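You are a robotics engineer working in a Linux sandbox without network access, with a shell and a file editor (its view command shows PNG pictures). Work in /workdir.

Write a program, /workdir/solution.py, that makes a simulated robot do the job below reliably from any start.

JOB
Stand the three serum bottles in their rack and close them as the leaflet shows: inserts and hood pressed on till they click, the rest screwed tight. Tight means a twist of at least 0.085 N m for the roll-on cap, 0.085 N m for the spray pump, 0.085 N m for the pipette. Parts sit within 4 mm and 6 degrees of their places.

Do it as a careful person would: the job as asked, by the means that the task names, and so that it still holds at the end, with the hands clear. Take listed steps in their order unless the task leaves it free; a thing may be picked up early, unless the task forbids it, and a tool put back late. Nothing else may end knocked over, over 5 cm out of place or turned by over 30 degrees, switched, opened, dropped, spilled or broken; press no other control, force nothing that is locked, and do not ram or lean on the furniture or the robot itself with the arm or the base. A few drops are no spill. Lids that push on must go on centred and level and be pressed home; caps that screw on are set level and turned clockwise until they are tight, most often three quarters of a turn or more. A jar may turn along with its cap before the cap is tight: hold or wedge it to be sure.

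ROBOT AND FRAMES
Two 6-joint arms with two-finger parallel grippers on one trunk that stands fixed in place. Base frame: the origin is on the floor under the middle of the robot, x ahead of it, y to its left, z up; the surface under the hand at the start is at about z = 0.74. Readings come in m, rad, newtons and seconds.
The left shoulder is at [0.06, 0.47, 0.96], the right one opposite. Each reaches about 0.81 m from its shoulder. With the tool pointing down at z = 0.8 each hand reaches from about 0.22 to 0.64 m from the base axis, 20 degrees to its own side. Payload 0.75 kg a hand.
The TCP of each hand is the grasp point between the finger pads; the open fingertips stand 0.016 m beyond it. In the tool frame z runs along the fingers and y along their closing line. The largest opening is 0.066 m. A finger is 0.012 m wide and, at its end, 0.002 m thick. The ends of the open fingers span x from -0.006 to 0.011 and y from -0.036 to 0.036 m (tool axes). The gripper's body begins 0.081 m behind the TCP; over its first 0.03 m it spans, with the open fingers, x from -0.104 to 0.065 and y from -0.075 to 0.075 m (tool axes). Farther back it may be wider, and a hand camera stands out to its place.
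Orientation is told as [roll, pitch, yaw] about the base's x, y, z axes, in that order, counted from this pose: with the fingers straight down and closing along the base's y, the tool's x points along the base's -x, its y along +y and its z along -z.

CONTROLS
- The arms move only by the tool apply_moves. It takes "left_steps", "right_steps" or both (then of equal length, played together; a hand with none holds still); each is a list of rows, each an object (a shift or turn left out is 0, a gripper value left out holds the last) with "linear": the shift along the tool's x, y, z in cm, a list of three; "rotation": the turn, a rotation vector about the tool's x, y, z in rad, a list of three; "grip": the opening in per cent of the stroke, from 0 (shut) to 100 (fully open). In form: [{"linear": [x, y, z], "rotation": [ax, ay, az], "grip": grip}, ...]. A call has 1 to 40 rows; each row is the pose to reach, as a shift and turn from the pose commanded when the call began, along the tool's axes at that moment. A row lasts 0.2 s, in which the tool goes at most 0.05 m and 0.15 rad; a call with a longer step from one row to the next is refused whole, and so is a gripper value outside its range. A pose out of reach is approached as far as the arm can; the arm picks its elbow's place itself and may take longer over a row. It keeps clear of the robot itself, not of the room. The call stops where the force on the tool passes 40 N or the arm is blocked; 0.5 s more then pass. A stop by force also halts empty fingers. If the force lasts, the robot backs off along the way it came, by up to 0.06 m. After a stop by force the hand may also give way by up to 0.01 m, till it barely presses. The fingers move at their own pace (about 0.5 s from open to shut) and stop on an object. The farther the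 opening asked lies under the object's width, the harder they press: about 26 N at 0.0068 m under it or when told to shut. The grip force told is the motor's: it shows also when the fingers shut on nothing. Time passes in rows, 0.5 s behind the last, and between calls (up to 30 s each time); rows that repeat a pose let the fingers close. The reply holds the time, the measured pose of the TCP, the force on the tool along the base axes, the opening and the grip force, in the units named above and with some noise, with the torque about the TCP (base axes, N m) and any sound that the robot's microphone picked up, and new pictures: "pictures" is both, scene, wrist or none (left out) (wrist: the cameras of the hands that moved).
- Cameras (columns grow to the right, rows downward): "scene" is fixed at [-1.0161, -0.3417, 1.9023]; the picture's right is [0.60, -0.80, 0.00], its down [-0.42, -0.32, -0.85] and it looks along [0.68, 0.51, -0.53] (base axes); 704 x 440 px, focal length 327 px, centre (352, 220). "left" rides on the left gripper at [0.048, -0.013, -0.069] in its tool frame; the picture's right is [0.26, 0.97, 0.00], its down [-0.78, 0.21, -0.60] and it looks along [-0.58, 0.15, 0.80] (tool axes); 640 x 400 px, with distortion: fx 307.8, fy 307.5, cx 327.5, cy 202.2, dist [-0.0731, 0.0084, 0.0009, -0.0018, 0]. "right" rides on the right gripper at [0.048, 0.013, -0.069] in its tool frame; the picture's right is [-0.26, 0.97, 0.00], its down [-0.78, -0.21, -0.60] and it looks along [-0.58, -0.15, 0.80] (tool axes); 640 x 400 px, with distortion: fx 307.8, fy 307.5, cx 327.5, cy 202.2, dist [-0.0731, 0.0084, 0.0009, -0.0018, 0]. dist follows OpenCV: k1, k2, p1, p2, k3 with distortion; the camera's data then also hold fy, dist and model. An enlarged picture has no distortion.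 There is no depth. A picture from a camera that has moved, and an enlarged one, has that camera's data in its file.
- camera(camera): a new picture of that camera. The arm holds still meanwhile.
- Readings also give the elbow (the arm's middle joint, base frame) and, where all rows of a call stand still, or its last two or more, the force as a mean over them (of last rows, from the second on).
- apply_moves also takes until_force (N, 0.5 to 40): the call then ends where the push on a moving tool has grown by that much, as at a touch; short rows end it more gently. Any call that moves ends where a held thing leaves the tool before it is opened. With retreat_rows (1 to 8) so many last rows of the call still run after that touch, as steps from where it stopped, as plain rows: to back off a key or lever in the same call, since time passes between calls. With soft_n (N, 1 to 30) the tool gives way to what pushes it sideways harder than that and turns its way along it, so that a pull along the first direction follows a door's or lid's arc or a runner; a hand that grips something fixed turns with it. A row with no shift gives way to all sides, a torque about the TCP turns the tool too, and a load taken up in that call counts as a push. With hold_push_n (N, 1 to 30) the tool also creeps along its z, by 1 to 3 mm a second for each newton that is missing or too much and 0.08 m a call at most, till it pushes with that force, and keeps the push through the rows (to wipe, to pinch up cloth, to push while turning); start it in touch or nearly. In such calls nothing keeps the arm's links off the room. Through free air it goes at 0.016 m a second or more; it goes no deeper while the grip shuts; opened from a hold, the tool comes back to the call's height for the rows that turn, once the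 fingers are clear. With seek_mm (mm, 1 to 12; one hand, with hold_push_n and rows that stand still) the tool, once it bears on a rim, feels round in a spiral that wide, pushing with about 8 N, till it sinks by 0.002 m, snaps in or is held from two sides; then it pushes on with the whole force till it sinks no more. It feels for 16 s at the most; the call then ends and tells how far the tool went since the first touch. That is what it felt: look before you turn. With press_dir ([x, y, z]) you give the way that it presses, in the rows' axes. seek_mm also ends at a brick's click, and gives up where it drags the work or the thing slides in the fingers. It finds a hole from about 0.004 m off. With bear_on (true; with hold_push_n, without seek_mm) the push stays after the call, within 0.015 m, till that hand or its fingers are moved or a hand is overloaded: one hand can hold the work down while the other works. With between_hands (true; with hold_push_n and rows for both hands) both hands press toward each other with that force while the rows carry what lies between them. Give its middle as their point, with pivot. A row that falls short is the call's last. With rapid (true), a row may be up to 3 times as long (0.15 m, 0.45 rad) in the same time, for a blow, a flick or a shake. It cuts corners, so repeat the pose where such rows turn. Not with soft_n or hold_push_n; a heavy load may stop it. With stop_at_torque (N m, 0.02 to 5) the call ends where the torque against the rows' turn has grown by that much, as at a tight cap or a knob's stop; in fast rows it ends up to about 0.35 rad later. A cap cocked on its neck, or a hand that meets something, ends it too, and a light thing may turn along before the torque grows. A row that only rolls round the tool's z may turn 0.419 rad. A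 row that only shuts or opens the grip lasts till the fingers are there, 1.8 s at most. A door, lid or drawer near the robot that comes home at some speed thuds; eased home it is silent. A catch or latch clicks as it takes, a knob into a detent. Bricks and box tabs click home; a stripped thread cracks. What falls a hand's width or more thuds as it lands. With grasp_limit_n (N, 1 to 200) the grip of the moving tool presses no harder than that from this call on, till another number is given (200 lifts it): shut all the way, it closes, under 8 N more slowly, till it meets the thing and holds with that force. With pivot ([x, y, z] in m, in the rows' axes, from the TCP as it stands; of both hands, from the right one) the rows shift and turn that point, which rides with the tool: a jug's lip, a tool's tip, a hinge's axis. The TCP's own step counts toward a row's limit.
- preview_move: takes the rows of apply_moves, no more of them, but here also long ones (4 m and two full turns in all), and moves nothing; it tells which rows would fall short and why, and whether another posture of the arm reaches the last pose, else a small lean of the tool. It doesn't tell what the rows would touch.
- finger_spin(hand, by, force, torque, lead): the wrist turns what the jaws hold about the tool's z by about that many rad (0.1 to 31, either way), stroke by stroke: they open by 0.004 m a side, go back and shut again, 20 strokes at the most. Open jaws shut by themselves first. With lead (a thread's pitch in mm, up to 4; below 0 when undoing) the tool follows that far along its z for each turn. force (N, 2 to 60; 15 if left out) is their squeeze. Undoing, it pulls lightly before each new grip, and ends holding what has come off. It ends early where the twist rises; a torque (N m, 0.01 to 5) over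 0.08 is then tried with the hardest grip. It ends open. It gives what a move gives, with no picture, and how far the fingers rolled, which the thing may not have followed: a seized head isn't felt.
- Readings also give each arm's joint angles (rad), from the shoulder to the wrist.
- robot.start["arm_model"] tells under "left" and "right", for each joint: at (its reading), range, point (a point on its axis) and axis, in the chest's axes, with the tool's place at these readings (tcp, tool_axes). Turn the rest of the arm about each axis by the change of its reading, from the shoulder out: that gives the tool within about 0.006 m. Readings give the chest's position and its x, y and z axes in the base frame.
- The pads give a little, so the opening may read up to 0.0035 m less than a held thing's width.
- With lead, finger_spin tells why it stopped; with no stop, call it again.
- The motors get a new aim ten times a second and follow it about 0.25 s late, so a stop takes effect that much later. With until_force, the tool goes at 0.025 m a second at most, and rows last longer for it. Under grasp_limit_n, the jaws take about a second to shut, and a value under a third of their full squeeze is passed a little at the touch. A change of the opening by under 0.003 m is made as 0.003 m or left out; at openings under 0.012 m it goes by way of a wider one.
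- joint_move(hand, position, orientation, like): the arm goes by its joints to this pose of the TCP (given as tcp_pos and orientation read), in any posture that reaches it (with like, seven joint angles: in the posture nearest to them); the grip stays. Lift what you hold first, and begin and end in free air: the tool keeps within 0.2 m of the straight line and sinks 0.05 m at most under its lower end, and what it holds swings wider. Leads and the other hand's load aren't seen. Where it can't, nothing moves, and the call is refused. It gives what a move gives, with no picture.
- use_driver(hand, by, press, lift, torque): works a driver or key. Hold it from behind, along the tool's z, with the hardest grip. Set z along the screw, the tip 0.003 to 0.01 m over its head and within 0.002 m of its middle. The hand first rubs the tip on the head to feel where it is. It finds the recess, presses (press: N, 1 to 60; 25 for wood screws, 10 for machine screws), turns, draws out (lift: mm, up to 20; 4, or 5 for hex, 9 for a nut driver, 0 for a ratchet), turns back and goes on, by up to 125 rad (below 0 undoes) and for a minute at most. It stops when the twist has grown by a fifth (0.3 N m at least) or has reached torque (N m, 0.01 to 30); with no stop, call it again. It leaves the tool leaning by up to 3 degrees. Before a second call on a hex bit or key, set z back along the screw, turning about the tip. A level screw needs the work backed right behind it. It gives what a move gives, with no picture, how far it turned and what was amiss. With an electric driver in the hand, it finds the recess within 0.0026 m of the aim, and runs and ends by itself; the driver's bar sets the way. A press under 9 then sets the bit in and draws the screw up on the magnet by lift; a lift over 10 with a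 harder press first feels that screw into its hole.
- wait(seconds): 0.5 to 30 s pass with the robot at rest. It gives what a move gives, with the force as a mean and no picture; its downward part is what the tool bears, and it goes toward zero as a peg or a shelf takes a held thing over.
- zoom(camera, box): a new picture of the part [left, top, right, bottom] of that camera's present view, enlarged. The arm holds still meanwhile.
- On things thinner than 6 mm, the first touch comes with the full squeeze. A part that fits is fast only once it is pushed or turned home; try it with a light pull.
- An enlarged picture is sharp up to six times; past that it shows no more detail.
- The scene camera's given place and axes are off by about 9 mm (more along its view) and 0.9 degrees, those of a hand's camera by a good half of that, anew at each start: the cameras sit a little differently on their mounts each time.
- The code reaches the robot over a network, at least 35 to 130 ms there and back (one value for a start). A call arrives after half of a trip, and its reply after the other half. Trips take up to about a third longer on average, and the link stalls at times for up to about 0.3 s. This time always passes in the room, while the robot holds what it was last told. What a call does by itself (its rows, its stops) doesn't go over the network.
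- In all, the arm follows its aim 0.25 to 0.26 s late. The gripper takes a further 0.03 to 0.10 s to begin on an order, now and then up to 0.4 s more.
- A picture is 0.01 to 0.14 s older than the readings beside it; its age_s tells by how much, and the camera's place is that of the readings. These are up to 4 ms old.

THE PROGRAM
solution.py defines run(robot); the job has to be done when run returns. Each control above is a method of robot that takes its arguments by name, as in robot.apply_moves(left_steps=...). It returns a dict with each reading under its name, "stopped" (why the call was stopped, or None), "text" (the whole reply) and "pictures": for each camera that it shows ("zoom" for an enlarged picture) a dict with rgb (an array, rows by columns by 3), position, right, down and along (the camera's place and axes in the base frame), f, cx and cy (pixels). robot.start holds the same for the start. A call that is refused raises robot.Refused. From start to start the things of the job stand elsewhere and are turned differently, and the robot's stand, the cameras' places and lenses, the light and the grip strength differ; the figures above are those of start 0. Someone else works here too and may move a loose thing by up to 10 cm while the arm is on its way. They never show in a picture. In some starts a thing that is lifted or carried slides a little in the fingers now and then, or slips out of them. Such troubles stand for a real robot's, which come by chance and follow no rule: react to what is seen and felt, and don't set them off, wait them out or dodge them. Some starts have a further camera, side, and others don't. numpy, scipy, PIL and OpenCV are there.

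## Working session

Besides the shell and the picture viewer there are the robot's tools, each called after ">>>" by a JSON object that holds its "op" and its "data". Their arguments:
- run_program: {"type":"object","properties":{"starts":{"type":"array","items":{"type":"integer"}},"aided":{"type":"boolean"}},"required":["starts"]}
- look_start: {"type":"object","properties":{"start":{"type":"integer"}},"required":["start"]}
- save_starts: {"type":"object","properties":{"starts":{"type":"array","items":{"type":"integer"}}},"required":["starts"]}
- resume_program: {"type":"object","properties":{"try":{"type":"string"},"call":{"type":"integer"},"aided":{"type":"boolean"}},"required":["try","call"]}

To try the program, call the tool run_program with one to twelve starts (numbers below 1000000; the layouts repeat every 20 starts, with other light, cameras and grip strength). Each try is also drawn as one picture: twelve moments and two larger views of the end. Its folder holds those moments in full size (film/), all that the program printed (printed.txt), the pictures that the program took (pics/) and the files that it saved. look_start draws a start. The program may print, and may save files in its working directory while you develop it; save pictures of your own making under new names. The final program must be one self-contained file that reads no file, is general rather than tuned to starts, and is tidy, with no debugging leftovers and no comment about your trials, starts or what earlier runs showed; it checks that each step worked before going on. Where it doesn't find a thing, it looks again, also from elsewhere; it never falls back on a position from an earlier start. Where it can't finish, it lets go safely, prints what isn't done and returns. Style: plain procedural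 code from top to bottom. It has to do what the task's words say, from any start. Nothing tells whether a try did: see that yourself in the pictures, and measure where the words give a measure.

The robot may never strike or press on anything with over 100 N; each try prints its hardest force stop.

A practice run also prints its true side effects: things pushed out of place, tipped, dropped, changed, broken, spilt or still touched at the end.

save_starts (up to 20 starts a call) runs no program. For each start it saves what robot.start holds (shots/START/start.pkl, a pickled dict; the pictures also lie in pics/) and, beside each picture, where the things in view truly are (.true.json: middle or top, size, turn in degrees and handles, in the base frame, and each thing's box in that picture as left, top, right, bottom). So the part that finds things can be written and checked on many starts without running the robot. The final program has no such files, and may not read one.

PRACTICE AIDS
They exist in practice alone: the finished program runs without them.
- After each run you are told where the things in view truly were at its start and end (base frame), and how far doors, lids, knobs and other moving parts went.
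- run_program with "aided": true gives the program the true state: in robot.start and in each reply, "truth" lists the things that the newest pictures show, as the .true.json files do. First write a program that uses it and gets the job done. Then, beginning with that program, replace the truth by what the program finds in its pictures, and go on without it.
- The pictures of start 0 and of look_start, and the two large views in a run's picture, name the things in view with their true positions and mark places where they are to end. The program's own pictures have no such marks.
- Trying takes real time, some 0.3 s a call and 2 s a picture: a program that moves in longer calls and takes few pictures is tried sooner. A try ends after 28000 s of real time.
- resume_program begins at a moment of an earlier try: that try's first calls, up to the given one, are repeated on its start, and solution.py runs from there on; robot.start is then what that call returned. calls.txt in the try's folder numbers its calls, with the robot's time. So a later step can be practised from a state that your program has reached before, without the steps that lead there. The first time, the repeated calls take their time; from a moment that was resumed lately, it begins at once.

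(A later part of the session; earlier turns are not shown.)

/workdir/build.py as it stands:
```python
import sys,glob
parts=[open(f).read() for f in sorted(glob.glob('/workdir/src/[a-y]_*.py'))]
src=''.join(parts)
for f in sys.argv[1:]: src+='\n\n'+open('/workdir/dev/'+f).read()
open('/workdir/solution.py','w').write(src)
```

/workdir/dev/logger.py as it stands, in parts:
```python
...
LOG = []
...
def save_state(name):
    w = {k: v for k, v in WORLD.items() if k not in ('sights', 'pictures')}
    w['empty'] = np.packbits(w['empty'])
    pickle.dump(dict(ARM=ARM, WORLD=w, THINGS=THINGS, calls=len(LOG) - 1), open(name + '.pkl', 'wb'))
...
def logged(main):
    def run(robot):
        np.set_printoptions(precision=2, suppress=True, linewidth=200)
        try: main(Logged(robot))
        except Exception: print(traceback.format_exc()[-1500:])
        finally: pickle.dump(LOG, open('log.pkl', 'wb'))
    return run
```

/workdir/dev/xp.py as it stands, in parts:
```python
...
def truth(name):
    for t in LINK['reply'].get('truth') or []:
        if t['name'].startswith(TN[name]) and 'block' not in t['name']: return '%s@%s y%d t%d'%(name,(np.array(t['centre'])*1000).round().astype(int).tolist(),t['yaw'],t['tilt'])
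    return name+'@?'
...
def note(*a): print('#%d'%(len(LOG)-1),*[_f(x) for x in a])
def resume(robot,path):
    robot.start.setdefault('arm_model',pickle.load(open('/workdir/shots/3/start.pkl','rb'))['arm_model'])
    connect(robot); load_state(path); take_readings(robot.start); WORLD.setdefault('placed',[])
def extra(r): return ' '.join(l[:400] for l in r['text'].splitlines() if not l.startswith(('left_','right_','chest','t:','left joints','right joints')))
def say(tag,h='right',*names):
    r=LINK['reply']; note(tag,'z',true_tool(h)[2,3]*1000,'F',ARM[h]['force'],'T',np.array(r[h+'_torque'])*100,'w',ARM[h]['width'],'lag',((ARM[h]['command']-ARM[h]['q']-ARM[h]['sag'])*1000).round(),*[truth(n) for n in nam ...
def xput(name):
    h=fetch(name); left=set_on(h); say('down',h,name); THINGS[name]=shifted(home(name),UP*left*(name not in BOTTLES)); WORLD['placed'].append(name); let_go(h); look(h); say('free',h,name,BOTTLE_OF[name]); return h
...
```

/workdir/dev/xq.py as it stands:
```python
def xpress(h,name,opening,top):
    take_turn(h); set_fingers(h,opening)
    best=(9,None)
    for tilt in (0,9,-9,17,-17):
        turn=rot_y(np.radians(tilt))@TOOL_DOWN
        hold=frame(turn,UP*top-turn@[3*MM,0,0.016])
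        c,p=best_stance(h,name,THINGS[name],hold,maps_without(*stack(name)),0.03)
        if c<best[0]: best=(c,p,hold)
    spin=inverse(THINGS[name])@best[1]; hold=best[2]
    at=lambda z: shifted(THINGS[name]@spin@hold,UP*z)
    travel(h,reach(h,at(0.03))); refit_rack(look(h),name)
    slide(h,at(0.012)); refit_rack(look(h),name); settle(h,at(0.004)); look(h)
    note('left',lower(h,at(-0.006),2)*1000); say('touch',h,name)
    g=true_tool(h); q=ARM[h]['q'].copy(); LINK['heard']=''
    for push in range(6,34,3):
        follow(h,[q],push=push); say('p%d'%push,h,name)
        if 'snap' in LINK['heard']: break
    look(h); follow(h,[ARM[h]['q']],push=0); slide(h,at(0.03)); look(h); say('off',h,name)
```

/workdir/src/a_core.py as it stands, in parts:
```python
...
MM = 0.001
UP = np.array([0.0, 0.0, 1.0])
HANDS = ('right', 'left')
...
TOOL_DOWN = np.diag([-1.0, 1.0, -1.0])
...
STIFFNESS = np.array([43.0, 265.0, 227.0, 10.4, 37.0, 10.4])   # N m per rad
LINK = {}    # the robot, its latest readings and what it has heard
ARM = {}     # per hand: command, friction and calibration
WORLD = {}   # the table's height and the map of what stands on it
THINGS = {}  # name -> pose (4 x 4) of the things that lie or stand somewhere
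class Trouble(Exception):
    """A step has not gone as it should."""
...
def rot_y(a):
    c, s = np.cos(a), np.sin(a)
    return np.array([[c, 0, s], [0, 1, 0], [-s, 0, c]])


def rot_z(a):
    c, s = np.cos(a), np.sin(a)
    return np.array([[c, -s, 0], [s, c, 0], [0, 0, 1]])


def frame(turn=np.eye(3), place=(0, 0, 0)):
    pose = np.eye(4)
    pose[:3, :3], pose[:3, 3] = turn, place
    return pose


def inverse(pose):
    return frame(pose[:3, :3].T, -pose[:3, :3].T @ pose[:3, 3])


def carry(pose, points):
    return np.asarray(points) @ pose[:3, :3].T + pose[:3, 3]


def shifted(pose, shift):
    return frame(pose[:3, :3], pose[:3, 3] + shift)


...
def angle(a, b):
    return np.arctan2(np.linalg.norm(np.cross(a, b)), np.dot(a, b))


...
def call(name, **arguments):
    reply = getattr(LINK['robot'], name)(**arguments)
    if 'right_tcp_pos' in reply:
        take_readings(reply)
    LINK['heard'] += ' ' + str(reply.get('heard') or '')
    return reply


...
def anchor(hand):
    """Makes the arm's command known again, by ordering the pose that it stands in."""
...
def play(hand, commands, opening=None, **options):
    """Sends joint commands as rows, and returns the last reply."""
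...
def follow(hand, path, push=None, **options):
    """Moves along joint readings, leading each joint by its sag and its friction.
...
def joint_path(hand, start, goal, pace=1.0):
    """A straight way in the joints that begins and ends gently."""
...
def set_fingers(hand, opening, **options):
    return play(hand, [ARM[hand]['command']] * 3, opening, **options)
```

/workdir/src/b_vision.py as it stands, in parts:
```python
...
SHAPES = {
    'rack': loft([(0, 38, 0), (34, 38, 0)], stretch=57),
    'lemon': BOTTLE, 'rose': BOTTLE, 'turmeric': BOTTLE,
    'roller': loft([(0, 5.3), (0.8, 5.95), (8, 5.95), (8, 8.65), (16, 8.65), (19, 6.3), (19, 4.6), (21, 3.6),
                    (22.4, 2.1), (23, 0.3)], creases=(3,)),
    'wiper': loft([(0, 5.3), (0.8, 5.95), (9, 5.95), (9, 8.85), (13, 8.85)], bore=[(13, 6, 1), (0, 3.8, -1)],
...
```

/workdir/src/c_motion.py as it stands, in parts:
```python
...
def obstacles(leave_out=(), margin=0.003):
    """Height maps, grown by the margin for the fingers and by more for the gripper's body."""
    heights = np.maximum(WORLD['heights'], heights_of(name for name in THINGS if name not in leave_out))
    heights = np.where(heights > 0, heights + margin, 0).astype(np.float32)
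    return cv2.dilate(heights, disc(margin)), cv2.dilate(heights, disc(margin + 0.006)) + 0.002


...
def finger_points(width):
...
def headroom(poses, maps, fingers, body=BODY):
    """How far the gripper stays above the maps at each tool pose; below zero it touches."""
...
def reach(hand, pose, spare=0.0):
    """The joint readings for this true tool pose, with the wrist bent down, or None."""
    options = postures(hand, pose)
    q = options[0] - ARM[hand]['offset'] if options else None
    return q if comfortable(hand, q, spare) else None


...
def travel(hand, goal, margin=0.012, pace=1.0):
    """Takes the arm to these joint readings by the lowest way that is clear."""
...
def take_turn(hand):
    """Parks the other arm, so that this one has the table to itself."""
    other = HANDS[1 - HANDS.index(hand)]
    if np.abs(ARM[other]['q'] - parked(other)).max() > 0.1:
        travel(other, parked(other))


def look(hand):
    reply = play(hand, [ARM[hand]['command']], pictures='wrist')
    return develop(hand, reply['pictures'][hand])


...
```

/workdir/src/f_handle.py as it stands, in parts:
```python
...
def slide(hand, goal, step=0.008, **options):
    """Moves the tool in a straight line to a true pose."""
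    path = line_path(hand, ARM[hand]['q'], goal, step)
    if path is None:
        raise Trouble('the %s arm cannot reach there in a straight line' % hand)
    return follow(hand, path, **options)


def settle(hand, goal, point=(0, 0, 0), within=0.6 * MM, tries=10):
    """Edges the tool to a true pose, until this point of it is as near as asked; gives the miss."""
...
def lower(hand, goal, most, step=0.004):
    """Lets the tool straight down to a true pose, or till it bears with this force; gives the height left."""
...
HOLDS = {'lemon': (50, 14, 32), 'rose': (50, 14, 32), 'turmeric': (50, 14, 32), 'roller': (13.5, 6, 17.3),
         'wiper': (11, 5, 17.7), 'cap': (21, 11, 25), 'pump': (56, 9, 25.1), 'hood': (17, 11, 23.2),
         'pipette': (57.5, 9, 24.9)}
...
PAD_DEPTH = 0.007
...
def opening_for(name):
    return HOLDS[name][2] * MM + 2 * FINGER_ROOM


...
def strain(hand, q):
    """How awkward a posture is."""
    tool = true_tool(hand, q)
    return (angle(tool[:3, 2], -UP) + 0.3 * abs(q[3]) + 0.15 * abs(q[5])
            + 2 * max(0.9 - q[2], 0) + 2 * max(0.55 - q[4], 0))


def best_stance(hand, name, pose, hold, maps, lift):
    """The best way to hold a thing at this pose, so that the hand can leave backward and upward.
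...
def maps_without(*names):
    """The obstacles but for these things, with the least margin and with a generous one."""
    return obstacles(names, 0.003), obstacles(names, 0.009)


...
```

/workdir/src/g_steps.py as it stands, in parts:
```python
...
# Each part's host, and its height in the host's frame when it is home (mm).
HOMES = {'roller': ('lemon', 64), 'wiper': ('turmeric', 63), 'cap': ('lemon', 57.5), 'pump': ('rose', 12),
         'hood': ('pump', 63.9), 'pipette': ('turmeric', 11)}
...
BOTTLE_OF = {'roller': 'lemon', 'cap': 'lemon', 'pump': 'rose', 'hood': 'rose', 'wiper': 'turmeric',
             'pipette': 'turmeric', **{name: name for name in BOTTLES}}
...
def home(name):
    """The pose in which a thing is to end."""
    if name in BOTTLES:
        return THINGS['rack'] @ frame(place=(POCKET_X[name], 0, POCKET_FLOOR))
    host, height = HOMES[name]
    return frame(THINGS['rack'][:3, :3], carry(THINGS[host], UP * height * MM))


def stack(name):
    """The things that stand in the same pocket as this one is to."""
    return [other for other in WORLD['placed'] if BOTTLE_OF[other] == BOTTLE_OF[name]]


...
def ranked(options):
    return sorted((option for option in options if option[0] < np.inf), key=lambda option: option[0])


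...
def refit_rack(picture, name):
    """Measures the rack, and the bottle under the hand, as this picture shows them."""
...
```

>>> {"op": "resume_program", "data": {"try": "022_start3", "call": 469, "aided": true}}

```text
start 3: the program ran to its end; ended at 1159 s after 85 calls; force stops 0; side effects: none; picture: runs/024_start3/film.png
truly, at the start (base frame, m): bottle rack middle [0.478, -0.208, 0.757], turned 93.0 degrees; lemon serum bottle middle [0.358, -0.113, 0.776], turned -57.0 degrees; rose serum bottle middle [0.343, -0.046, 0.776], turned 147.0 degrees; turmeric serum bottle middle [0.489, 0.075, 0.776], turned -34.0 degrees; roller ball middle [0.572, -0.126, 0.749], turned -150.0 degrees; roll-on cap middle [0.574, -0.216, 0.753], turned 67.0 degrees; spray pump middle [0.378, -0.24, 0.753], turned -82.0 degrees; pump hood middle [0.416, -0.043, 0.753], turned 93.0 degrees; neck wiper middle [0.398, 0.108, 0.746], turned 178.0 degrees; pipette middle [0.494, -0.012, 0.753], turned -115.0 degrees; honey pot middle [0.35, 0.165, 0.766], turned -90.0 degrees; flour pot middle [0.44, 0.165, 0.763], turned -90.0 degrees; pipette block middle [0.46, -0.34, 0.766], turned -90.0 degrees; juice beaker middle [0.35, 0.245, 0.765], turned -90.0 degrees; cork stopper middle [0.525, 0.165, 0.75], turned -90.0 degrees; strainer middle [0.45, 0.245, 0.75], turned -90.0 degrees
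truly, at the end (base frame, m): bottle rack middle [0.478, -0.208, 0.757], turned 93.0 degrees; lemon serum bottle middle [0.482, -0.267, 0.788], turned -177.0 degrees; rose serum bottle middle [0.478, -0.208, 0.788], turned -177.0 degrees; turmeric serum bottle middle [0.476, -0.147, 0.788], turned 3.0 degrees; roller ball middle [0.482, -0.267, 0.828], turned 84.0 degrees; roll-on cap middle [0.482, -0.267, 0.833], turned -52.0 degrees; spray pump middle [0.378, -0.24, 0.753], turned -82.0 degrees; pump hood middle [0.416, -0.043, 0.753], turned 93.0 degrees; neck wiper middle [0.476, -0.147, 0.822], turned 134.0 degrees; pipette middle [0.494, -0.012, 0.753], turned -115.0 degrees; pipette block middle [0.46, -0.34, 0.766], turned -90.0 degrees; serum leaflet middle [0.743, -0.124, 0.873], turned -84.0 degrees; stirring spoon middle [0.331, 0.54, 0.761], turned -90.0 degrees; cut lemon middle [0.325, 0.35, 0.757], turned -90.0 degrees; spoon rest middle [0.33, 0.545, 0.747], turned -90.0 degrees; mask board middle [0.475, 0.45, 0.76], turned -90.0 degrees
#10 direct cap inf None False
#10 relay 2.62 right [448.7,-481.3,752.5] -16.04
#13 approach cap 0.98 [573.1,-230.9,751.7]
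#15 approach cap 1.00 [573.0,-231.1,751.6]
#17 settle 0.0006
#21 held 0.0241 0.99 [0.2,0.0,-1.3,0.2,1.7,31.0]
#40 direct cap 2.13 right -45.00
#43 approach cap 0.99 [449.5,-479.5,752.4]
#45 approach cap 0.98 [449.5,-479.3,752.4]
#47 settle 0.0006
#51 held 0.0237 0.98 [-0.5,-0.1,1.5,-2.6,113.7,4.1]
#55 grip 1.00 [2.4,-0.1,7.9]
#55 rack 0.60 [0.9,-0.7,0.6,-3.0,0.9,21.1]
#56 bottle 0.0000 [0.6,0.9,-0.6]
#59 grip 0.98 [2.5,0.0,7.4]
#59 rack 0.60 [-0.1,0.4,-0.1,-0.7,0.6,-1.8]
#60 bottle 0.93 [-0.6,0.8,-0.9]
#63 settle 0.0006
#65 grip 1.00 [2.4,-0.1,8.1]
#65 rack 0.54 [-0.4,0.4,-0.3,0.9,-0.1,-2.6]
#66 bottle 1.00 [-0.8,0.9,-1.0]
#69 settle 0.0006
#81 left 6.90 [1.2,1.2,13.4]
#81 down z 843.70 F [1.2,1.2,13.4] T [18.0,27.0,-1.0] w 0.0237 lag [-8.0,16.0,11.0,-29.0,-19.0,-7.0] cap@[482, -267, 833] y-52 t0 
#85 free z 873.18 F [-5.3,-0.7,-0.3] T [-6.0,-11.0,-6.0] w 0.0367 lag [-0.0,2.0,-2.0,-1.0,0.0,-0.0] cap@[482, -267, 833] y-52 t0 lemon@[482, -267, 788] y-177 t0 
saved 85
```

```bash
cd /workdir; cat >> dev/xq.py <<'EOF'
def xregrasp(h,name,z,past,tilts=(0,),dx=0):
    take_turn(h); set_fingers(h,opening_for(name))
    best=(9,None)
    for tilt in tilts:
        turn=rot_y(np.radians(tilt))@TOOL_DOWN
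        hold=frame(turn,UP*z-turn@[dx,0,0.016-past])
        c,p=best_stance(h,name,THINGS[name],hold,maps_without(*stack(name)),0.03)
        if c<best[0]: best=(c,p,hold)
    spin=inverse(THINGS[name])@best[1]; hold=best[2]
    at=lambda z: shifted(THINGS[name]@spin@hold,UP*z)
    travel(h,reach(h,at(0.04))); refit_rack(look(h),name)
    slide(h,at(0.02)); refit_rack(look(h),name); slide(h,at(0.003)); note('settle',settle(h,at(0))); look(h)
EOF
cat > dev/e9.py <<'EOF'
def main(robot):
    resume(robot,'/workdir/runs/024_start3/st.pkl')
    h='right'; xregrasp(h,'cap',0.021,0.009); say('ready',h,'cap')
    save_state('st'); print('saved',len(LOG)-1)
    for k in range(8):
        r=call('finger_spin',hand=h,by=1.5,lead=2.5,torque=0.12); t=extra(r); look_=call('camera',camera=h); say('spin',h,'cap','lemon'); print('   ',t)
run=logged(main)
EOF
python3 build.py logger.py xp.py xq.py e9.py
```

```text
(no output)
```

>>> {"op": "resume_program", "data": {"try": "024_start3", "call": 554, "aided": true}}

```text
start 3: the program ran to its end; ended at 1298 s after 27 calls; force stops 0; side effects: none; picture: runs/025_start3/film.png
truly, at the start (base frame, m): bottle rack middle [0.478, -0.208, 0.757], turned 93.0 degrees; lemon serum bottle middle [0.358, -0.113, 0.776], turned -57.0 degrees; rose serum bottle middle [0.343, -0.046, 0.776], turned 147.0 degrees; turmeric serum bottle middle [0.489, 0.075, 0.776], turned -34.0 degrees; roller ball middle [0.572, -0.126, 0.749], turned -150.0 degrees; roll-on cap middle [0.574, -0.216, 0.753], turned 67.0 degrees; spray pump middle [0.378, -0.24, 0.753], turned -82.0 degrees; pump hood middle [0.416, -0.043, 0.753], turned 93.0 degrees; neck wiper middle [0.398, 0.108, 0.746], turned 178.0 degrees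; pipette middle [0.494, -0.012, 0.753], turned -115.0 degrees; honey pot middle [0.35, 0.165, 0.766], turned -90.0 degrees; flour pot middle [0.44, 0.165, 0.763], turned -90.0 degrees; pipette block middle [0.46, -0.34, 0.766], turned -90.0 degrees; juice beaker middle [0.35, 0.245, 0.765], turned -90.0 degrees; cork stopper middle [0.525, 0.165, 0.75], turned -90.0 degrees; strainer middle [0.45, 0.245, 0.75], turned -90.0 degrees
truly, at the end (base frame, m): bottle rack middle [0.478, -0.208, 0.757], turned 93.0 degrees; lemon serum bottle middle [0.481, -0.268, 0.788], turned -179.0 degrees; rose serum bottle middle [0.478, -0.208, 0.788], turned -177.0 degrees; turmeric serum bottle middle [0.476, -0.147, 0.788], turned 3.0 degrees; roll-on cap middle [0.481, -0.268, 0.827], turned -4.0 degrees; spray pump middle [0.378, -0.24, 0.753], turned -82.0 degrees; pump hood middle [0.416, -0.043, 0.753], turned 93.0 degrees; pipette middle [0.494, -0.012, 0.753], turned -115.0 degrees; pipette block middle [0.46, -0.34, 0.766], turned -90.0 degrees; serum leaflet middle [0.743, -0.124, 0.873], turned -84.0 degrees; stirring spoon middle [0.331, 0.54, 0.761], turned -90.0 degrees; cut lemon middle [0.325, 0.35, 0.757], turned -90.0 degrees; spoon rest middle [0.33, 0.545, 0.747], turned -90.0 degrees; mask board middle [0.475, 0.45, 0.76], turned -90.0 degrees; juice beaker middle [0.35, 0.245, 0.765], turned -90.0 degrees; strainer middle [0.45, 0.245, 0.75], turned -90.0 degrees
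#3 rack 0.96 [-0.9,-0.2,-0.6,0.6,0.3,-14.7]
#4 bottle 0.88 [1.1,1.1,-1.1]
#6 rack 0.97 [0.3,0.3,0.0,1.3,0.7,-3.2]
#7 bottle 0.98 [1.9,1.3,-1.0]
#10 settle 0.0005
#11 ready z 843.37 F [-0.7,-0.3,-0.6] T [6.0,-9.0,-4.0] w 0.0368 lag [-0.0,0.0,0.0,0.0,1.0,-3.0] cap@[482, -267, 833] y-50 t0 
saved 11
#13 spin z 843.16 F [3.2,1.4,-0.3] T [-8.0,9.0,4.0] w 0.0382 lag [4.0,1.0,-2.0,-1.0,3.0,-1487.0] cap@[481, -267, 832] y-135 t0 lemon@[481, -267, 788] y-177 t0 fingers rolled: 1.501 strokes: 2
    fingers rolled: 1.501 strokes: 2
#15 spin z 842.85 F [-2.9,-1.8,0.2] T [8.0,-9.0,-1.0] w 0.0384 lag [-1.0,1.0,-2.0,4.0,3.0,-1942.0] cap@[481, -267, 832] y140 t0 lemon@[481, -267, 788] y-178 t0 fingers rolled: 1.501 strokes: 2
    fingers rolled: 1.501 strokes: 2
#17 spin z 842.71 F [-0.6,-0.4,0.1] T [2.0,0.0,-1.0] w 0.0384 lag [-3.0,-1.0,-0.0,5.0,-0.0,-2390.0] cap@[481, -268, 831] y56 t0 lemon@[481, -268, 788] y-179 t0 fingers rolled: 1.501 strokes: 2
    fingers rolled: 1.501 strokes: 2
#19 spin z 842.42 F [-0.9,-0.4,-0.2] T [2.0,-3.0,-3.0] w 0.0384 lag [-2.0,-3.0,2.0,4.0,0.0,-1788.0] cap@[481, -268, 830] y-28 t0 lemon@[481, -268, 788] y-179 t0 fingers rolled: 1.501 strokes: 2
    fingers rolled: 1.501 strokes: 2
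#21 spin z 842.26 F [-1.5,-0.6,0.1] T [4.0,-4.0,-1.0] w 0.0384 lag [-1.0,-3.0,2.0,2.0,-0.0,-2230.0] cap@[481, -268, 829] y-113 t0 lemon@[481, -268, 788] y-179 t0 fingers rolled: 1.501 strokes: 2
    fingers rolled: 1.501 strokes: 2
#23 spin z 842.02 F [-0.7,-0.6,0.1] T [1.0,-4.0,-1.0] w 0.0384 lag [-2.0,-4.0,2.0,3.0,-2.0,-1634.0] cap@[481, -268, 829] y164 t0 lemon@[481, -268, 788] y-179 t0 fingers rolled: 1.501 strokes: 2
    fingers rolled: 1.501 strokes: 2
#25 spin z 841.93 F [0.2,0.2,0.5] T [-5.0,9.0,2.0] w 0.0384 lag [-1.0,-6.0,6.0,2.0,-2.0,-2079.0] cap@[481, -268, 828] y79 t0 lemon@[481, -268, 788] y-179 t0 fingers rolled: 1.501 strokes: 2
    fingers rolled: 1.501 strokes: 2
#27 spin z 841.90 F [-1.4,-0.6,0.1] T [7.0,-1.0,-1.0] w 0.0384 lag [-1.0,-7.0,7.0,3.0,-5.0,-2522.0] cap@[481, -268, 827] y-4 t0 lemon@[481, -268, 788] y-179 t0 fingers rolled: 1.501 strokes: 2
    fingers rolled: 1.501 strokes: 2
```

```bash
cd /workdir; cat runs/025_start3/printed.txt | cut -c1-420 | head -16
```

```text
#3 rack 0.96 [-0.9,-0.2,-0.6,0.6,0.3,-14.7]
#4 bottle 0.88 [1.1,1.1,-1.1]
#6 rack 0.97 [0.3,0.3,0.0,1.3,0.7,-3.2]
#7 bottle 0.98 [1.9,1.3,-1.0]
#10 settle 0.0005
#11 ready z 843.37 F [-0.7,-0.3,-0.6] T [6.0,-9.0,-4.0] w 0.0368 lag [-0.0,0.0,0.0,0.0,1.0,-3.0] cap@[482, -267, 833] y-50 t0 
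saved 11
#13 spin z 843.16 F [3.2,1.4,-0.3] T [-8.0,9.0,4.0] w 0.0382 lag [4.0,1.0,-2.0,-1.0,3.0,-1487.0] cap@[481, -267, 832] y-135 t0 lemon@[481, -267, 788] y-177 t0 fingers rolled: 1.501 strokes: 2
    fingers rolled: 1.501 strokes: 2
#15 spin z 842.85 F [-2.9,-1.8,0.2] T [8.0,-9.0,-1.0] w 0.0384 lag [-1.0,1.0,-2.0,4.0,3.0,-1942.0] cap@[481, -267, 832] y140 t0 lemon@[481, -267, 788] y-178 t0 fingers rolled: 1.501 strokes: 2
    fingers rolled: 1.501 strokes: 2
#17 spin z 842.71 F [-0.6,-0.4,0.1] T [2.0,0.0,-1.0] w 0.0384 lag [-3.0,-1.0,-0.0,5.0,-0.0,-2390.0] cap@[481, -268, 831] y56 t0 lemon@[481, -268, 788] y-179 t0 fingers rolled: 1.501 strokes: 2
    fingers rolled: 1.501 strokes: 2
#19 spin z 842.42 F [-0.9,-0.4,-0.2] T [2.0,-3.0,-3.0] w 0.0384 lag [-2.0,-3.0,2.0,4.0,0.0,-1788.0] cap@[481, -268, 830] y-28 t0 lemon@[481, -268, 788] y-179 t0 fingers rolled: 1.501 strokes: 2
    fingers rolled: 1.501 strokes: 2
#21 spin z 842.26 F [-1.5,-0.6,0.1] T [4.0,-4.0,-1.0] w 0.0384 lag [-1.0,-3.0,2.0,2.0,-0.0,-2230.0] cap@[481, -268, 829] y-113 t0 lemon@[481, -268, 788] y-179 t0 fingers rolled: 1.501 strokes: 2
```

```bash
cd /workdir; cat > dev/e9.py <<'EOF'
def main(robot):
    resume(robot,'/workdir/runs/025_start3/st.pkl'); h='right'
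    for k,tq in enumerate((0.05,0.05,0.05,0.09,0.12,0.12,0.16,0.2)):
        r=call('finger_spin',hand=h,by=1.5,lead=3,torque=tq); t=extra(r); look_=call('camera',camera=h); note('spin',tq,truth('cap'),truth('lemon')[-9:],r['stopped'],t,r['t'])
    print(r['text'],r.keys())
run=logged(main)
EOF
python3 build.py logger.py xp.py xq.py e9.py
```

```text
(no output)
```

>>> {"op": "resume_program", "data": {"try": "025_start3", "call": 581, "aided": true}}

```text
start 3: the program ran to its end; ended at 1428 s after 16 calls; force stops 0; side effects: none; picture: runs/026_start3/film.png
truly, at the start (base frame, m): bottle rack middle [0.478, -0.208, 0.757], turned 93.0 degrees; lemon serum bottle middle [0.358, -0.113, 0.776], turned -57.0 degrees; rose serum bottle middle [0.343, -0.046, 0.776], turned 147.0 degrees; turmeric serum bottle middle [0.489, 0.075, 0.776], turned -34.0 degrees; roller ball middle [0.572, -0.126, 0.749], turned -150.0 degrees; roll-on cap middle [0.574, -0.216, 0.753], turned 67.0 degrees; spray pump middle [0.378, -0.24, 0.753], turned -82.0 degrees; pump hood middle [0.416, -0.043, 0.753], turned 93.0 degrees; neck wiper middle [0.398, 0.108, 0.746], turned 178.0 degrees; pipette middle [0.494, -0.012, 0.753], turned -115.0 degrees; honey pot middle [0.35, 0.165, 0.766], turned -90.0 degrees; flour pot middle [0.44, 0.165, 0.763], turned -90.0 degrees; pipette block middle [0.46, -0.34, 0.766], turned -90.0 degrees; juice beaker middle [0.35, 0.245, 0.765], turned -90.0 degrees; cork stopper middle [0.525, 0.165, 0.75], turned -90.0 degrees; strainer middle [0.45, 0.245, 0.75], turned -90.0 degrees
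truly, at the end (base frame, m): bottle rack middle [0.478, -0.208, 0.757], turned 93.0 degrees; lemon serum bottle middle [0.481, -0.268, 0.788], turned -177.0 degrees; rose serum bottle middle [0.478, -0.208, 0.788], turned -177.0 degrees; turmeric serum bottle middle [0.476, -0.147, 0.788], turned 3.0 degrees; roll-on cap middle [0.481, -0.268, 0.827], turned -50.0 degrees; spray pump middle [0.378, -0.24, 0.753], turned -82.0 degrees; pump hood middle [0.416, -0.043, 0.753], turned 93.0 degrees; pipette middle [0.494, -0.012, 0.753], turned -115.0 degrees; pipette block middle [0.46, -0.34, 0.766], turned -90.0 degrees; serum leaflet middle [0.743, -0.124, 0.873], turned -84.0 degrees; stirring spoon middle [0.331, 0.54, 0.761], turned -90.0 degrees; cut lemon middle [0.325, 0.35, 0.757], turned -90.0 degrees; spoon rest middle [0.33, 0.545, 0.747], turned -90.0 degrees; mask board middle [0.475, 0.45, 0.76], turned -90.0 degrees; juice beaker middle [0.35, 0.245, 0.765], turned -90.0 degrees; strainer middle [0.45, 0.245, 0.75], turned -90.0 degrees
rist rose to the torque asked for fingers rolled: 0.087 strokes: 2 stopped: the twist at the wrist rose to the torque asked for 1344.50
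#8 spin 0.0900 cap@[481, -268, 827] y-42 t0  y-175 t0 the twist at the wrist rose to the torque asked for fingers rolled: 0.087 strokes: 2 stopped: the twist at the wrist rose to the torque asked for 1357.50
#10 spin 0.12 cap@[481, -268, 827] y-46 t0  y-178 t0 the twist at the wrist rose to the torque asked for fingers rolled: 0.209 strokes: 2 stopped: the twist at the wrist rose to the torque asked for 1370.50
#12 spin 0.12 cap@[481, -268, 827] y-44 t0  y-176 t0 the twist at the wrist rose to the torque asked for fingers rolled: 0.209 strokes: 2 stopped: the twist at the wrist rose to the torque asked for 1383.50
#14 spin 0.16 cap@[481, -268, 827] y-47 t0  y-179 t0 the twist at the wrist rose to the torque asked for fingers rolled: 1.082 strokes: 2 stopped: the twist at the wrist rose to the torque asked for 1407.00
#16 spin 0.20 cap@[481, -268, 827] y-50 t0  y-177 t0 the twist at the wrist rose to the torque asked for fingers rolled: 0.803 strokes: 2 stopped: the twist at the wrist rose to the torque asked for 1428.20
t: 1428.2
left_tcp_pos: [0.3277, 0.4307, 1.0951]
left_orientation: [0.0, -0.019, 0.001]
left_ft_force: [0.0, 0.3, 0.1]
left_mean force: [0.01, -0.07, 0.08]
left_torque: [0.0, 0.03, 0.0]
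left_grip_width: 0.0293
left_gripper_force: 0.0
left_joint angles: [0.147, -0.298, 0.0, 1.768, -0.002, 1.655, 0.148]
left_elbow: [0.029, 0.4749, 1.264]
right_tcp_pos: [0.4871, -0.2669, 0.8456]
right_orientation: [-0.038, -0.021, -0.983]
right_ft_force: [2.0, 1.1, 0.1]
right_mean force: [1.76, 0.81, -0.01]
right_torque: [-0.07, 0.08, 0.0]
right_grip_width: 0.0578
right_gripper_force: 0.0
right_joint angles: [0.456, 0.571, 0.0, 1.468, -0.028, 1.14, 1.45]
right_elbow: [0.2501, -0.3769, 1.18]
chest position: [-0.0, 0.0001, 0.96]
chest axes: [[1.0, 0.0, 0.0], [0.0, 1.0, 0.0], [0.0, 0.0, 1.0]]
fingers rolled: 0.803
strokes: 2
stopped: the twist at the wrist rose to the torque asked for dict_keys(['stopped', 'text', 't', 'left_tcp_pos', 'left_orientation', 'left_ft_force', 'left_mean force', 'left_torque', 'left_grip_width', 'left_gripper_force', 'left_joint angles', 'left_elbow', 'right_tcp_pos', 'right_orientation', 'right_ft_force', 'right_mean force', 'right_torque', 'right_grip_width', 'right_gripper_force', 'right_joint angles', 'right_elbow', 'chest position', 'chest axes', 'fingers rolled', 'strokes', 'truth', 'pictures'])
```

```bash
cd /workdir; cat runs/026_start3/printed.txt | cut -c1-420 | head -8; ls runs/026_start3; tail -3 runs/026_start3/calls.txt | cut -c1-300
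```

```text
#2 spin 0.0500 cap@[481, -268, 827] y-33 t0  y-176 t0 the twist at the wrist rose to the torque asked for fingers rolled: 0.454 strokes: 2 stopped: the twist at the wrist rose to the torque asked for 1318.70
#4 spin 0.0500 cap@[481, -268, 827] y-41 t0  y-177 t0 the twist at the wrist rose to the torque asked for fingers rolled: 0.087 strokes: 2 stopped: the twist at the wrist rose to the torque asked for 1331.30
#6 spin 0.0500 cap@[481, -268, 827] y-45 t0  y-177 t0 the twist at the wrist rose to the torque asked for fingers rolled: 0.087 strokes: 2 stopped: the twist at the wrist rose to the torque asked for 1344.50
#8 spin 0.0900 cap@[481, -268, 827] y-42 t0  y-175 t0 the twist at the wrist rose to the torque asked for fingers rolled: 0.087 strokes: 2 stopped: the twist at the wrist rose to the torque asked for 1357.50
#10 spin 0.12 cap@[481, -268, 827] y-46 t0  y-178 t0 the twist at the wrist rose to the torque asked for fingers rolled: 0.209 strokes: 2 stopped: the twist at the wrist rose to the torque asked for 1370.50
#12 spin 0.12 cap@[481, -268, 827] y-44 t0  y-176 t0 the twist at the wrist rose to the torque asked for fingers rolled: 0.209 strokes: 2 stopped: the twist at the wrist rose to the torque asked for 1383.50
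#14 spin 0.16 cap@[481, -268, 827] y-47 t0  y-179 t0 the twist at the wrist rose to the torque asked for fingers rolled: 1.082 strokes: 2 stopped: the twist at the wrist rose to the torque asked for 1407.00
#16 spin 0.20 cap@[481, -268, 827] y-50 t0  y-177 t0 the twist at the wrist rose to the torque asked for fingers rolled: 0.803 strokes: 2 stopped: the twist at the wrist rose to the torque asked for 1428.20
calls.txt
film
film.png
log.pkl
pics
printed.txt
solution.py
595 1407.0 s camera
596 1428.2 s finger_spin
597 1428.3 s camera
```

```bash
cd /workdir
cat > dev/e9.py <<'EOF'
def main(robot):
    resume(robot,'/workdir/runs/025_start3/st.pkl'); h='right'; anchor(h); arm=ARM[h]
    q0=arm['q'].copy(); q0[5]=-1.0
    for lim in (8,15,25,200):
        set_fingers(h,0.037); follow(h,joint_path(h,arm['q'],q0)); set_fingers(h,0,grasp_limit_n=lim); look(h)
        print('lim',lim,'F',LINK['reply']['right_gripper_force'],'w',arm['width'],truth('cap')[-8:],truth('lemon')[-8:]); c=arm['command'].copy(); out=[]
        for d in (0.02,0.04,0.06,0.08,0.1,0.13,0.16,0.2,0.3,0.5,0.8):
            q=c.copy(); q[5]+=d; r=play(h,[q,q,q]); out.append('%.0f/%.0f'%((q[5]-arm['q'][5])*1040,r['right_torque'][2]*100))
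        look(h); print('  ',' '.join(out),truth('cap')[-8:],truth('lemon')[-8:],LINK['heard'].strip())
run=logged(main)
EOF
python3 build.py logger.py xp.py xq.py e9.py
```

```text
(no output)
```

>>> {"op": "resume_program", "data": {"try": "026_start3", "call": 583, "aided": true}}

```text
start 3: the program ran to its end; ended at 1410 s after 65 calls; force stops 0; side effects: sr cap is still touched; picture: runs/027_start3/film.png
truly, at the start (base frame, m): bottle rack middle [0.478, -0.208, 0.757], turned 93.0 degrees; lemon serum bottle middle [0.358, -0.113, 0.776], turned -57.0 degrees; rose serum bottle middle [0.343, -0.046, 0.776], turned 147.0 degrees; turmeric serum bottle middle [0.489, 0.075, 0.776], turned -34.0 degrees; roller ball middle [0.572, -0.126, 0.749], turned -150.0 degrees; roll-on cap middle [0.574, -0.216, 0.753], turned 67.0 degrees; spray pump middle [0.378, -0.24, 0.753], turned -82.0 degrees; pump hood middle [0.416, -0.043, 0.753], turned 93.0 degrees; neck wiper middle [0.398, 0.108, 0.746], turned 178.0 degrees; pipette middle [0.494, -0.012, 0.753], turned -115.0 degrees; honey pot middle [0.35, 0.165, 0.766], turned -90.0 degrees; flour pot middle [0.44, 0.165, 0.763], turned -90.0 degrees; pipette block middle [0.46, -0.34, 0.766], turned -90.0 degrees; juice beaker middle [0.35, 0.245, 0.765], turned -90.0 degrees; cork stopper middle [0.525, 0.165, 0.75], turned -90.0 degrees; strainer middle [0.45, 0.245, 0.75], turned -90.0 degrees
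truly, at the end (base frame, m): bottle rack middle [0.478, -0.208, 0.757], turned 93.0 degrees; lemon serum bottle middle [0.484, -0.266, 0.79], turned -177.0 degrees; rose serum bottle middle [0.478, -0.208, 0.788], turned -177.0 degrees; turmeric serum bottle middle [0.476, -0.147, 0.788], turned 3.0 degrees; roll-on cap middle [0.488, -0.263, 0.829], turned -50.0 degrees; spray pump middle [0.378, -0.24, 0.753], turned -82.0 degrees; pump hood middle [0.416, -0.043, 0.753], turned 93.0 degrees; pipette middle [0.494, -0.012, 0.753], turned -115.0 degrees; pipette block middle [0.46, -0.34, 0.766], turned -90.0 degrees; serum leaflet middle [0.743, -0.124, 0.873], turned -84.0 degrees; stirring spoon middle [0.331, 0.54, 0.761], turned -90.0 degrees; cut lemon middle [0.325, 0.35, 0.757], turned -90.0 degrees; spoon rest middle [0.33, 0.545, 0.747], turned -90.0 degrees; mask board middle [0.475, 0.45, 0.76], turned -90.0 degrees; juice beaker middle [0.35, 0.245, 0.765], turned -90.0 degrees; strainer middle [0.45, 0.245, 0.75], turned -90.0 degrees
lim 8 F 9.1 w 0.0244  y-33 t2 y-176 t2
   1/3 9/2 14/5 18/13 13/9 17/13 19/11 14/10 16/9 13/17 9/9  y-42 t4 y-178 t4 
lim 15 F 15.8 w 0.0242  y-41 t1 y-177 t1
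   8/4 11/5 15/15 19/12 13/9 17/13 6/10 16/10 10/9 20/18 17/15  y-51 t3 y-179 t3 
lim 25 F 22.5 w 0.0241  y-50 t2 y-177 t2
   8/3 9/7 24/15 24/20 22/18 34/29 33/27 29/26 29/24 13/10 9/9  y-50 t8 y-177 t8 
lim 200 F 32.7 w 0.0238  y-50 t2 y-177 t2
   5/4 7/9 17/15 26/20 39/28 42/34 42/35 47/42 29/30 15/17 19/17  y-50 t8 y-177 t8
```

```bash
cd /workdir
cat > src/h_close.py <<'EOF'


# ------------------------------------------------------ pressing and screwing

LEANS = [0] + [s * t for t in (10, 16, 22, 28, 34, 40) for s in (-1, 1)]
PRESS_OPENING = {'roller': 0.0, 'wiper': 0.012, 'hood': 0.006}
PITCH = 0.003


def come_to(hand, name, hold, clear):
    """Brings the empty hand down to this pose in the frame of a part that sits on its bottle."""
    travel(hand, reach(hand, shifted(THINGS[name] @ hold, UP * (clear + 0.02))))
    for height in (clear + 0.008, 0.004):
        refit_rack(look(hand), name)
        slide(hand, shifted(THINGS[name] @ hold, UP * height))


def press(name):
    """Presses a part home with the fingertips; tells whether it clicked."""
    maps, top = maps_without(*stack(name)), UP * SHAPES[name]['height']
    options = []
    for lean in np.radians(LEANS):
        turn = rot_y(lean) @ TOOL_DOWN
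        corner = 3.2 - 5.4 * np.clip(lean / 0.35, -1, 1) * (name != 'wiper')
        hold = frame(turn, top - turn @ [corner * MM, 0, 0.016])
        for hand in HANDS:
            cost, pose = best_stance(hand, name, THINGS[name], hold, maps, 0.025)
            options.append((cost, hand, pose, hold))
    if not ranked(options):
        raise Trouble('the %s cannot be reached to press it' % name)
    _, hand, pose, hold = ranked(options)[0]
    hold = inverse(THINGS[name]) @ pose @ hold
    take_turn(hand)
    set_fingers(hand, PRESS_OPENING[name])
    come_to(hand, name, hold, 0.005)
    settle(hand, shifted(THINGS[name] @ hold, UP * 0.004), (0.003, 0, 0.016))
    note('touch', lower(hand, shifted(THINGS[name] @ hold, -UP * 0.005), 1) * 1000)
    touch, LINK['heard'] = ARM[hand]['q'], ''
    for push in range(8, 36, 3):
        stopped = follow(hand, [touch], push=push)['stopped']
        if 'snap' in LINK['heard'] or stopped:
            break
    note('push', push, LINK['heard'].strip(), truth(name))
    follow(hand, [ARM[hand]['q']], push=0)
    slide(hand, shifted(THINGS[name] @ hold, UP * 0.025))
    return 'snap' in LINK['heard']


def plan_strokes(name):
    """The hand that is to screw a part on, its grasp, and the spins at which a stroke begins and ends."""
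    heights, fingers, step = obstacles(stack(name)), finger_points(opening_for(name)), 0.1
    for lean in np.radians(WORLD.get('leans', LEANS)):
        turn = rot_y(lean) @ TOOL_DOWN
        hold = frame(turn, UP * (HOLDS[name][0] + 1) * MM - turn @ [3 * MM * (lean != 0), 0, 0.016 - PAD_DEPTH])
        options = []
        for hand in HANDS:
            spins = -np.arange(0, 3 * np.pi, step)
            tools = [home(name) @ frame(rot_z(spin)) @ hold for spin in spins]
            joints = [reach(hand, tool, 0.08) if room > 0 and reach(hand, shifted(tool, UP * 0.05), 0.03) is not None else None
                      for tool, room in zip(tools, headroom(tools, heights, fingers))]
            costs = np.array([np.inf if q is None else strain(hand, q) for q in joints])
            for count in (11, 16) if lean else (11, 16, 22, 32):
                options += [(costs[k:k + count].max() - 0.1 * count, hand, hold, spins[k], spins[k + count - 1])
                            for k in range(len(spins) - count)]
        if ranked(options):
            return ranked(options)[0][1:]
    raise Trouble('the %s cannot be reached to screw it on' % name)


def screw(name):
    """Turns a part clockwise, stroke by stroke, until it resists; gives how far it was turned."""
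    hand, hold, first, last = plan_strokes(name)
    arm, turned = ARM[hand], 0.0
    note('strokes', hand, np.degrees(angle(hold[:3, 2], -UP)), first - last)
    take_turn(hand)
    set_fingers(hand, opening_for(name))
    come_to(hand, name, frame(rot_z(first)) @ hold, SHAPES[name]['height'] - HOLDS[name][0] * MM - 0.008)
    loose = THINGS[name][2, 3] - home(name)[2, 3]

    def tool_at(spin):
        return shifted(home(name), UP * max(loose - PITCH * turned / (2 * np.pi), 0)) @ frame(rot_z(spin)) @ hold

    def swing(begin, end, **options):
        path = [reach(hand, tool_at(spin)) for spin in np.linspace(begin, end, 2 + int(abs(end - begin) / 0.12))[1:]]
        if any(q is None for q in path) or follow(hand, path, **options)['stopped']:
            raise Trouble('the hand could not turn about the %s' % name)
        return STIFFNESS[5] * (arm['command'][5] - arm['q'][5] - arm['sag'][5]) / -hold[2, 2]

    def grip(force):
        settle(hand, tool_at(first), carry(inverse(hold), UP * HOLDS[name][0] * MM), 0.9 * MM, 5)
        set_fingers(hand, 0, grasp_limit_n=force)
        if abs(arm['width'] - HOLDS[name][2] * MM) > 3 * MM:
            raise Trouble('the fingers missed the %s' % name)

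    def release(spin):
        follow(hand, [arm['q']], push=0)
        set_fingers(hand, opening_for(name))
        swing(spin, first)

    tight = False
    while not tight and turned < 7 * np.pi:
        grip(12)
        spin, twist, log = first, 0, []
        while spin > last and twist < 0.11:
            step = min(0.4, spin - last)
            turned += step
            twist = swing(spin, spin - step, push=2)
            spin -= step
            log.append('%.0f' % (twist * 100))
        look(hand); note('stroke', turned, ' '.join(log), truth(name), truth(BOTTLE_OF[name])[-9:])
        release(spin)
        if twist >= 0.11:
            grip(24)
            spin, twists = first, [0, 0]
            while spin > first - 0.5 and min(twists[-2:]) < 0.2:
                twists.append(swing(spin, spin - 0.02, push=4))
                spin -= 0.02
            tight = min(twists[-2:]) >= 0.2
            look(hand); note('prove', (np.array(twists[2:]) * 100).round().astype(int).tolist(), truth(name), truth(BOTTLE_OF[name])[-9:])
            release(spin)
    set_fingers(hand, opening_for(name), grasp_limit_n=200)
    THINGS[name] = shifted(home(name), UP * max(loose - PITCH * turned / (2 * np.pi), 0))
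    slide(hand, shifted(tool_at(first), UP * 0.04))
    return tight
EOF
sed -i "s/'cap': ('lemon', 57.5)/'cap': ('lemon', 58)/" src/g_steps.py
cat > dev/e9.py <<'EOF'
def main(robot):
    resume(robot,'/workdir/runs/024_start3/st.pkl'); THINGS['cap']=shifted(home('cap'),UP*0.006)
    WORLD['leans']=[-28]
    print(screw('cap')); look('right'); say('end','right','cap','lemon')
    save_state('st'); print('saved',len(LOG)-1)
run=logged(main)
EOF
python3 build.py logger.py xp.py e9.py
```

```text
(no output)
```

>>> {"op": "resume_program", "data": {"try": "024_start3", "call": 554, "aided": true}}

```text
start 3: the program ran to its end; ended at 1433 s after 183 calls; force stops 0; side effects: none; picture: runs/028_start3/film.png
truly, at the start (base frame, m): bottle rack middle [0.478, -0.208, 0.757], turned 93.0 degrees; lemon serum bottle middle [0.358, -0.113, 0.776], turned -57.0 degrees; rose serum bottle middle [0.343, -0.046, 0.776], turned 147.0 degrees; turmeric serum bottle middle [0.489, 0.075, 0.776], turned -34.0 degrees; roller ball middle [0.572, -0.126, 0.749], turned -150.0 degrees; roll-on cap middle [0.574, -0.216, 0.753], turned 67.0 degrees; spray pump middle [0.378, -0.24, 0.753], turned -82.0 degrees; pump hood middle [0.416, -0.043, 0.753], turned 93.0 degrees; neck wiper middle [0.398, 0.108, 0.746], turned 178.0 degrees; pipette middle [0.494, -0.012, 0.753], turned -115.0 degrees; honey pot middle [0.35, 0.165, 0.766], turned -90.0 degrees; flour pot middle [0.44, 0.165, 0.763], turned -90.0 degrees; pipette block middle [0.46, -0.34, 0.766], turned -90.0 degrees; juice beaker middle [0.35, 0.245, 0.765], turned -90.0 degrees; cork stopper middle [0.525, 0.165, 0.75], turned -90.0 degrees; strainer middle [0.45, 0.245, 0.75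], turned -90.0 degrees
truly, at the end (base frame, m): bottle rack middle [0.478, -0.208, 0.757], turned 93.0 degrees; lemon serum bottle middle [0.481, -0.268, 0.788], turned 180.0 degrees; rose serum bottle middle [0.477, -0.208, 0.788], turned -177.0 degrees; turmeric serum bottle middle [0.476, -0.147, 0.788], turned 3.0 degrees; roll-on cap middle [0.481, -0.268, 0.827], turned -53.0 degrees; spray pump middle [0.378, -0.24, 0.753], turned -82.0 degrees; pump hood middle [0.416, -0.043, 0.753], turned 93.0 degrees; pipette middle [0.494, -0.012, 0.753], turned -115.0 degrees; pipette block middle [0.46, -0.34, 0.766], turned -90.0 degrees; serum leaflet middle [0.743, -0.124, 0.873], turned -84.0 degrees; stirring spoon middle [0.331, 0.54, 0.761], turned -90.0 degrees; cut lemon middle [0.325, 0.35, 0.757], turned -90.0 degrees; spoon rest middle [0.33, 0.545, 0.747], turned -90.0 degrees; mask board middle [0.475, 0.45, 0.76], turned -90.0 degrees; juice beaker middle [0.35, 0.245, 0.765], turned -90.0 degrees; strainer middle [0.45, 0.245, 0.75], turned -90.0 degrees
#0 strokes right 28.00 1.50
#4 rack 0.83 [-1.0,-0.3,-0.4,0.4,0.1,-9.1]
#5 bottle 1.00 [0.5,1.2,-1.1]
#7 rack 0.94 [-0.3,0.2,0.1,-0.0,-0.4,-0.6]
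#8 bottle 1.00 [0.9,1.2,-1.1]
#16 stroke 1.50 9 5 5 4 cap@[481, -268, 832] y-136 t0  y-180 t0
#27 stroke 3.00 -3 1 1 -0 cap@[481, -268, 832] y139 t0 ] y180 t0
#36 stroke 4.50 7 9 7 6 cap@[481, -268, 831] y53 t0  y-180 t0
#46 stroke 6.00 0 2 -2 1 cap@[481, -268, 830] y-33 t0  y-180 t0
#52 stroke 6.40 12 cap@[481, -268, 830] y-55 t0  y-180 t0
#83 prove [-11, -4, -5, -5, -6, -6, -3, 2, 0, -4, 3, -1, -2, -2, 4, -1, 5, 0, -10, 4, -3, -1, 2, -10, -2] cap@[481, -268, 830] y-83 t0  y-180 t0
#94 stroke 7.90 -1 -6 -3 -4 cap@[480, -267, 829] y-169 t0  y-178 t0
#101 stroke 8.70 9 14 cap@[481, -268, 829] y145 t0  y-179 t0
#133 prove [3, 2, 4, 3, 5, -1, 9, 5, 10, 7, 2, -3, 4, 8, 2, 2, 0, 3, 6, 0, -2, 7, 6, 3, 2] cap@[480, -268, 828] y116 t0  y-177 t0
#145 stroke 10.20 2 -2 -2 4 cap@[481, -268, 828] y31 t0  y-179 t0
#154 stroke 11.70 -10 -4 -0 7 cap@[481, -268, 827] y-43 t0 ] y180 t0
#164 stroke 12.90 10 9 14 cap@[480, -268, 827] y-50 t0 ] y180 t0
#177 prove [19, 11, 24, 11, 33, 38] cap@[481, -268, 827] y-53 t0 ] y180 t0
True
#183 end z 879.74 F [1.2,1.0,0.0] T [-6.0,8.0,-7.0] w 0.0369 lag [-0.0,0.0,-2.0,1.0,1.0,-0.0] cap@[481, -268, 827] y-53 t0 lemon@[481, -268, 788] y180 t0 
saved 183
```

```bash
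cd /workdir
cat > dev/e9.py <<'EOF'
def main(robot):
    resume(robot,'/workdir/runs/028_start3/st.pkl'); del WORLD['leans']
    xput('pump'); save_state('st1'); print('saved',len(LOG)-1)
    print(screw('pump')); look('right'); say('end','right','pump','rose')
    save_state('st2'); print('saved',len(LOG)-1)
    xput('hood'); print(press('hood')); look('right'); say('end','right','hood','pump')
    save_state('st3'); print('saved',len(LOG)-1)
    xput('pipette'); save_state('st4'); print('saved',len(LOG)-1)
    print(screw('pipette')); look('right'); say('end','right','pipette','turmeric')
    save_state('st5'); print('saved',len(LOG)-1)
run=logged(main)
EOF
python3 build.py logger.py xp.py e9.py
```

```text
(no output)
```

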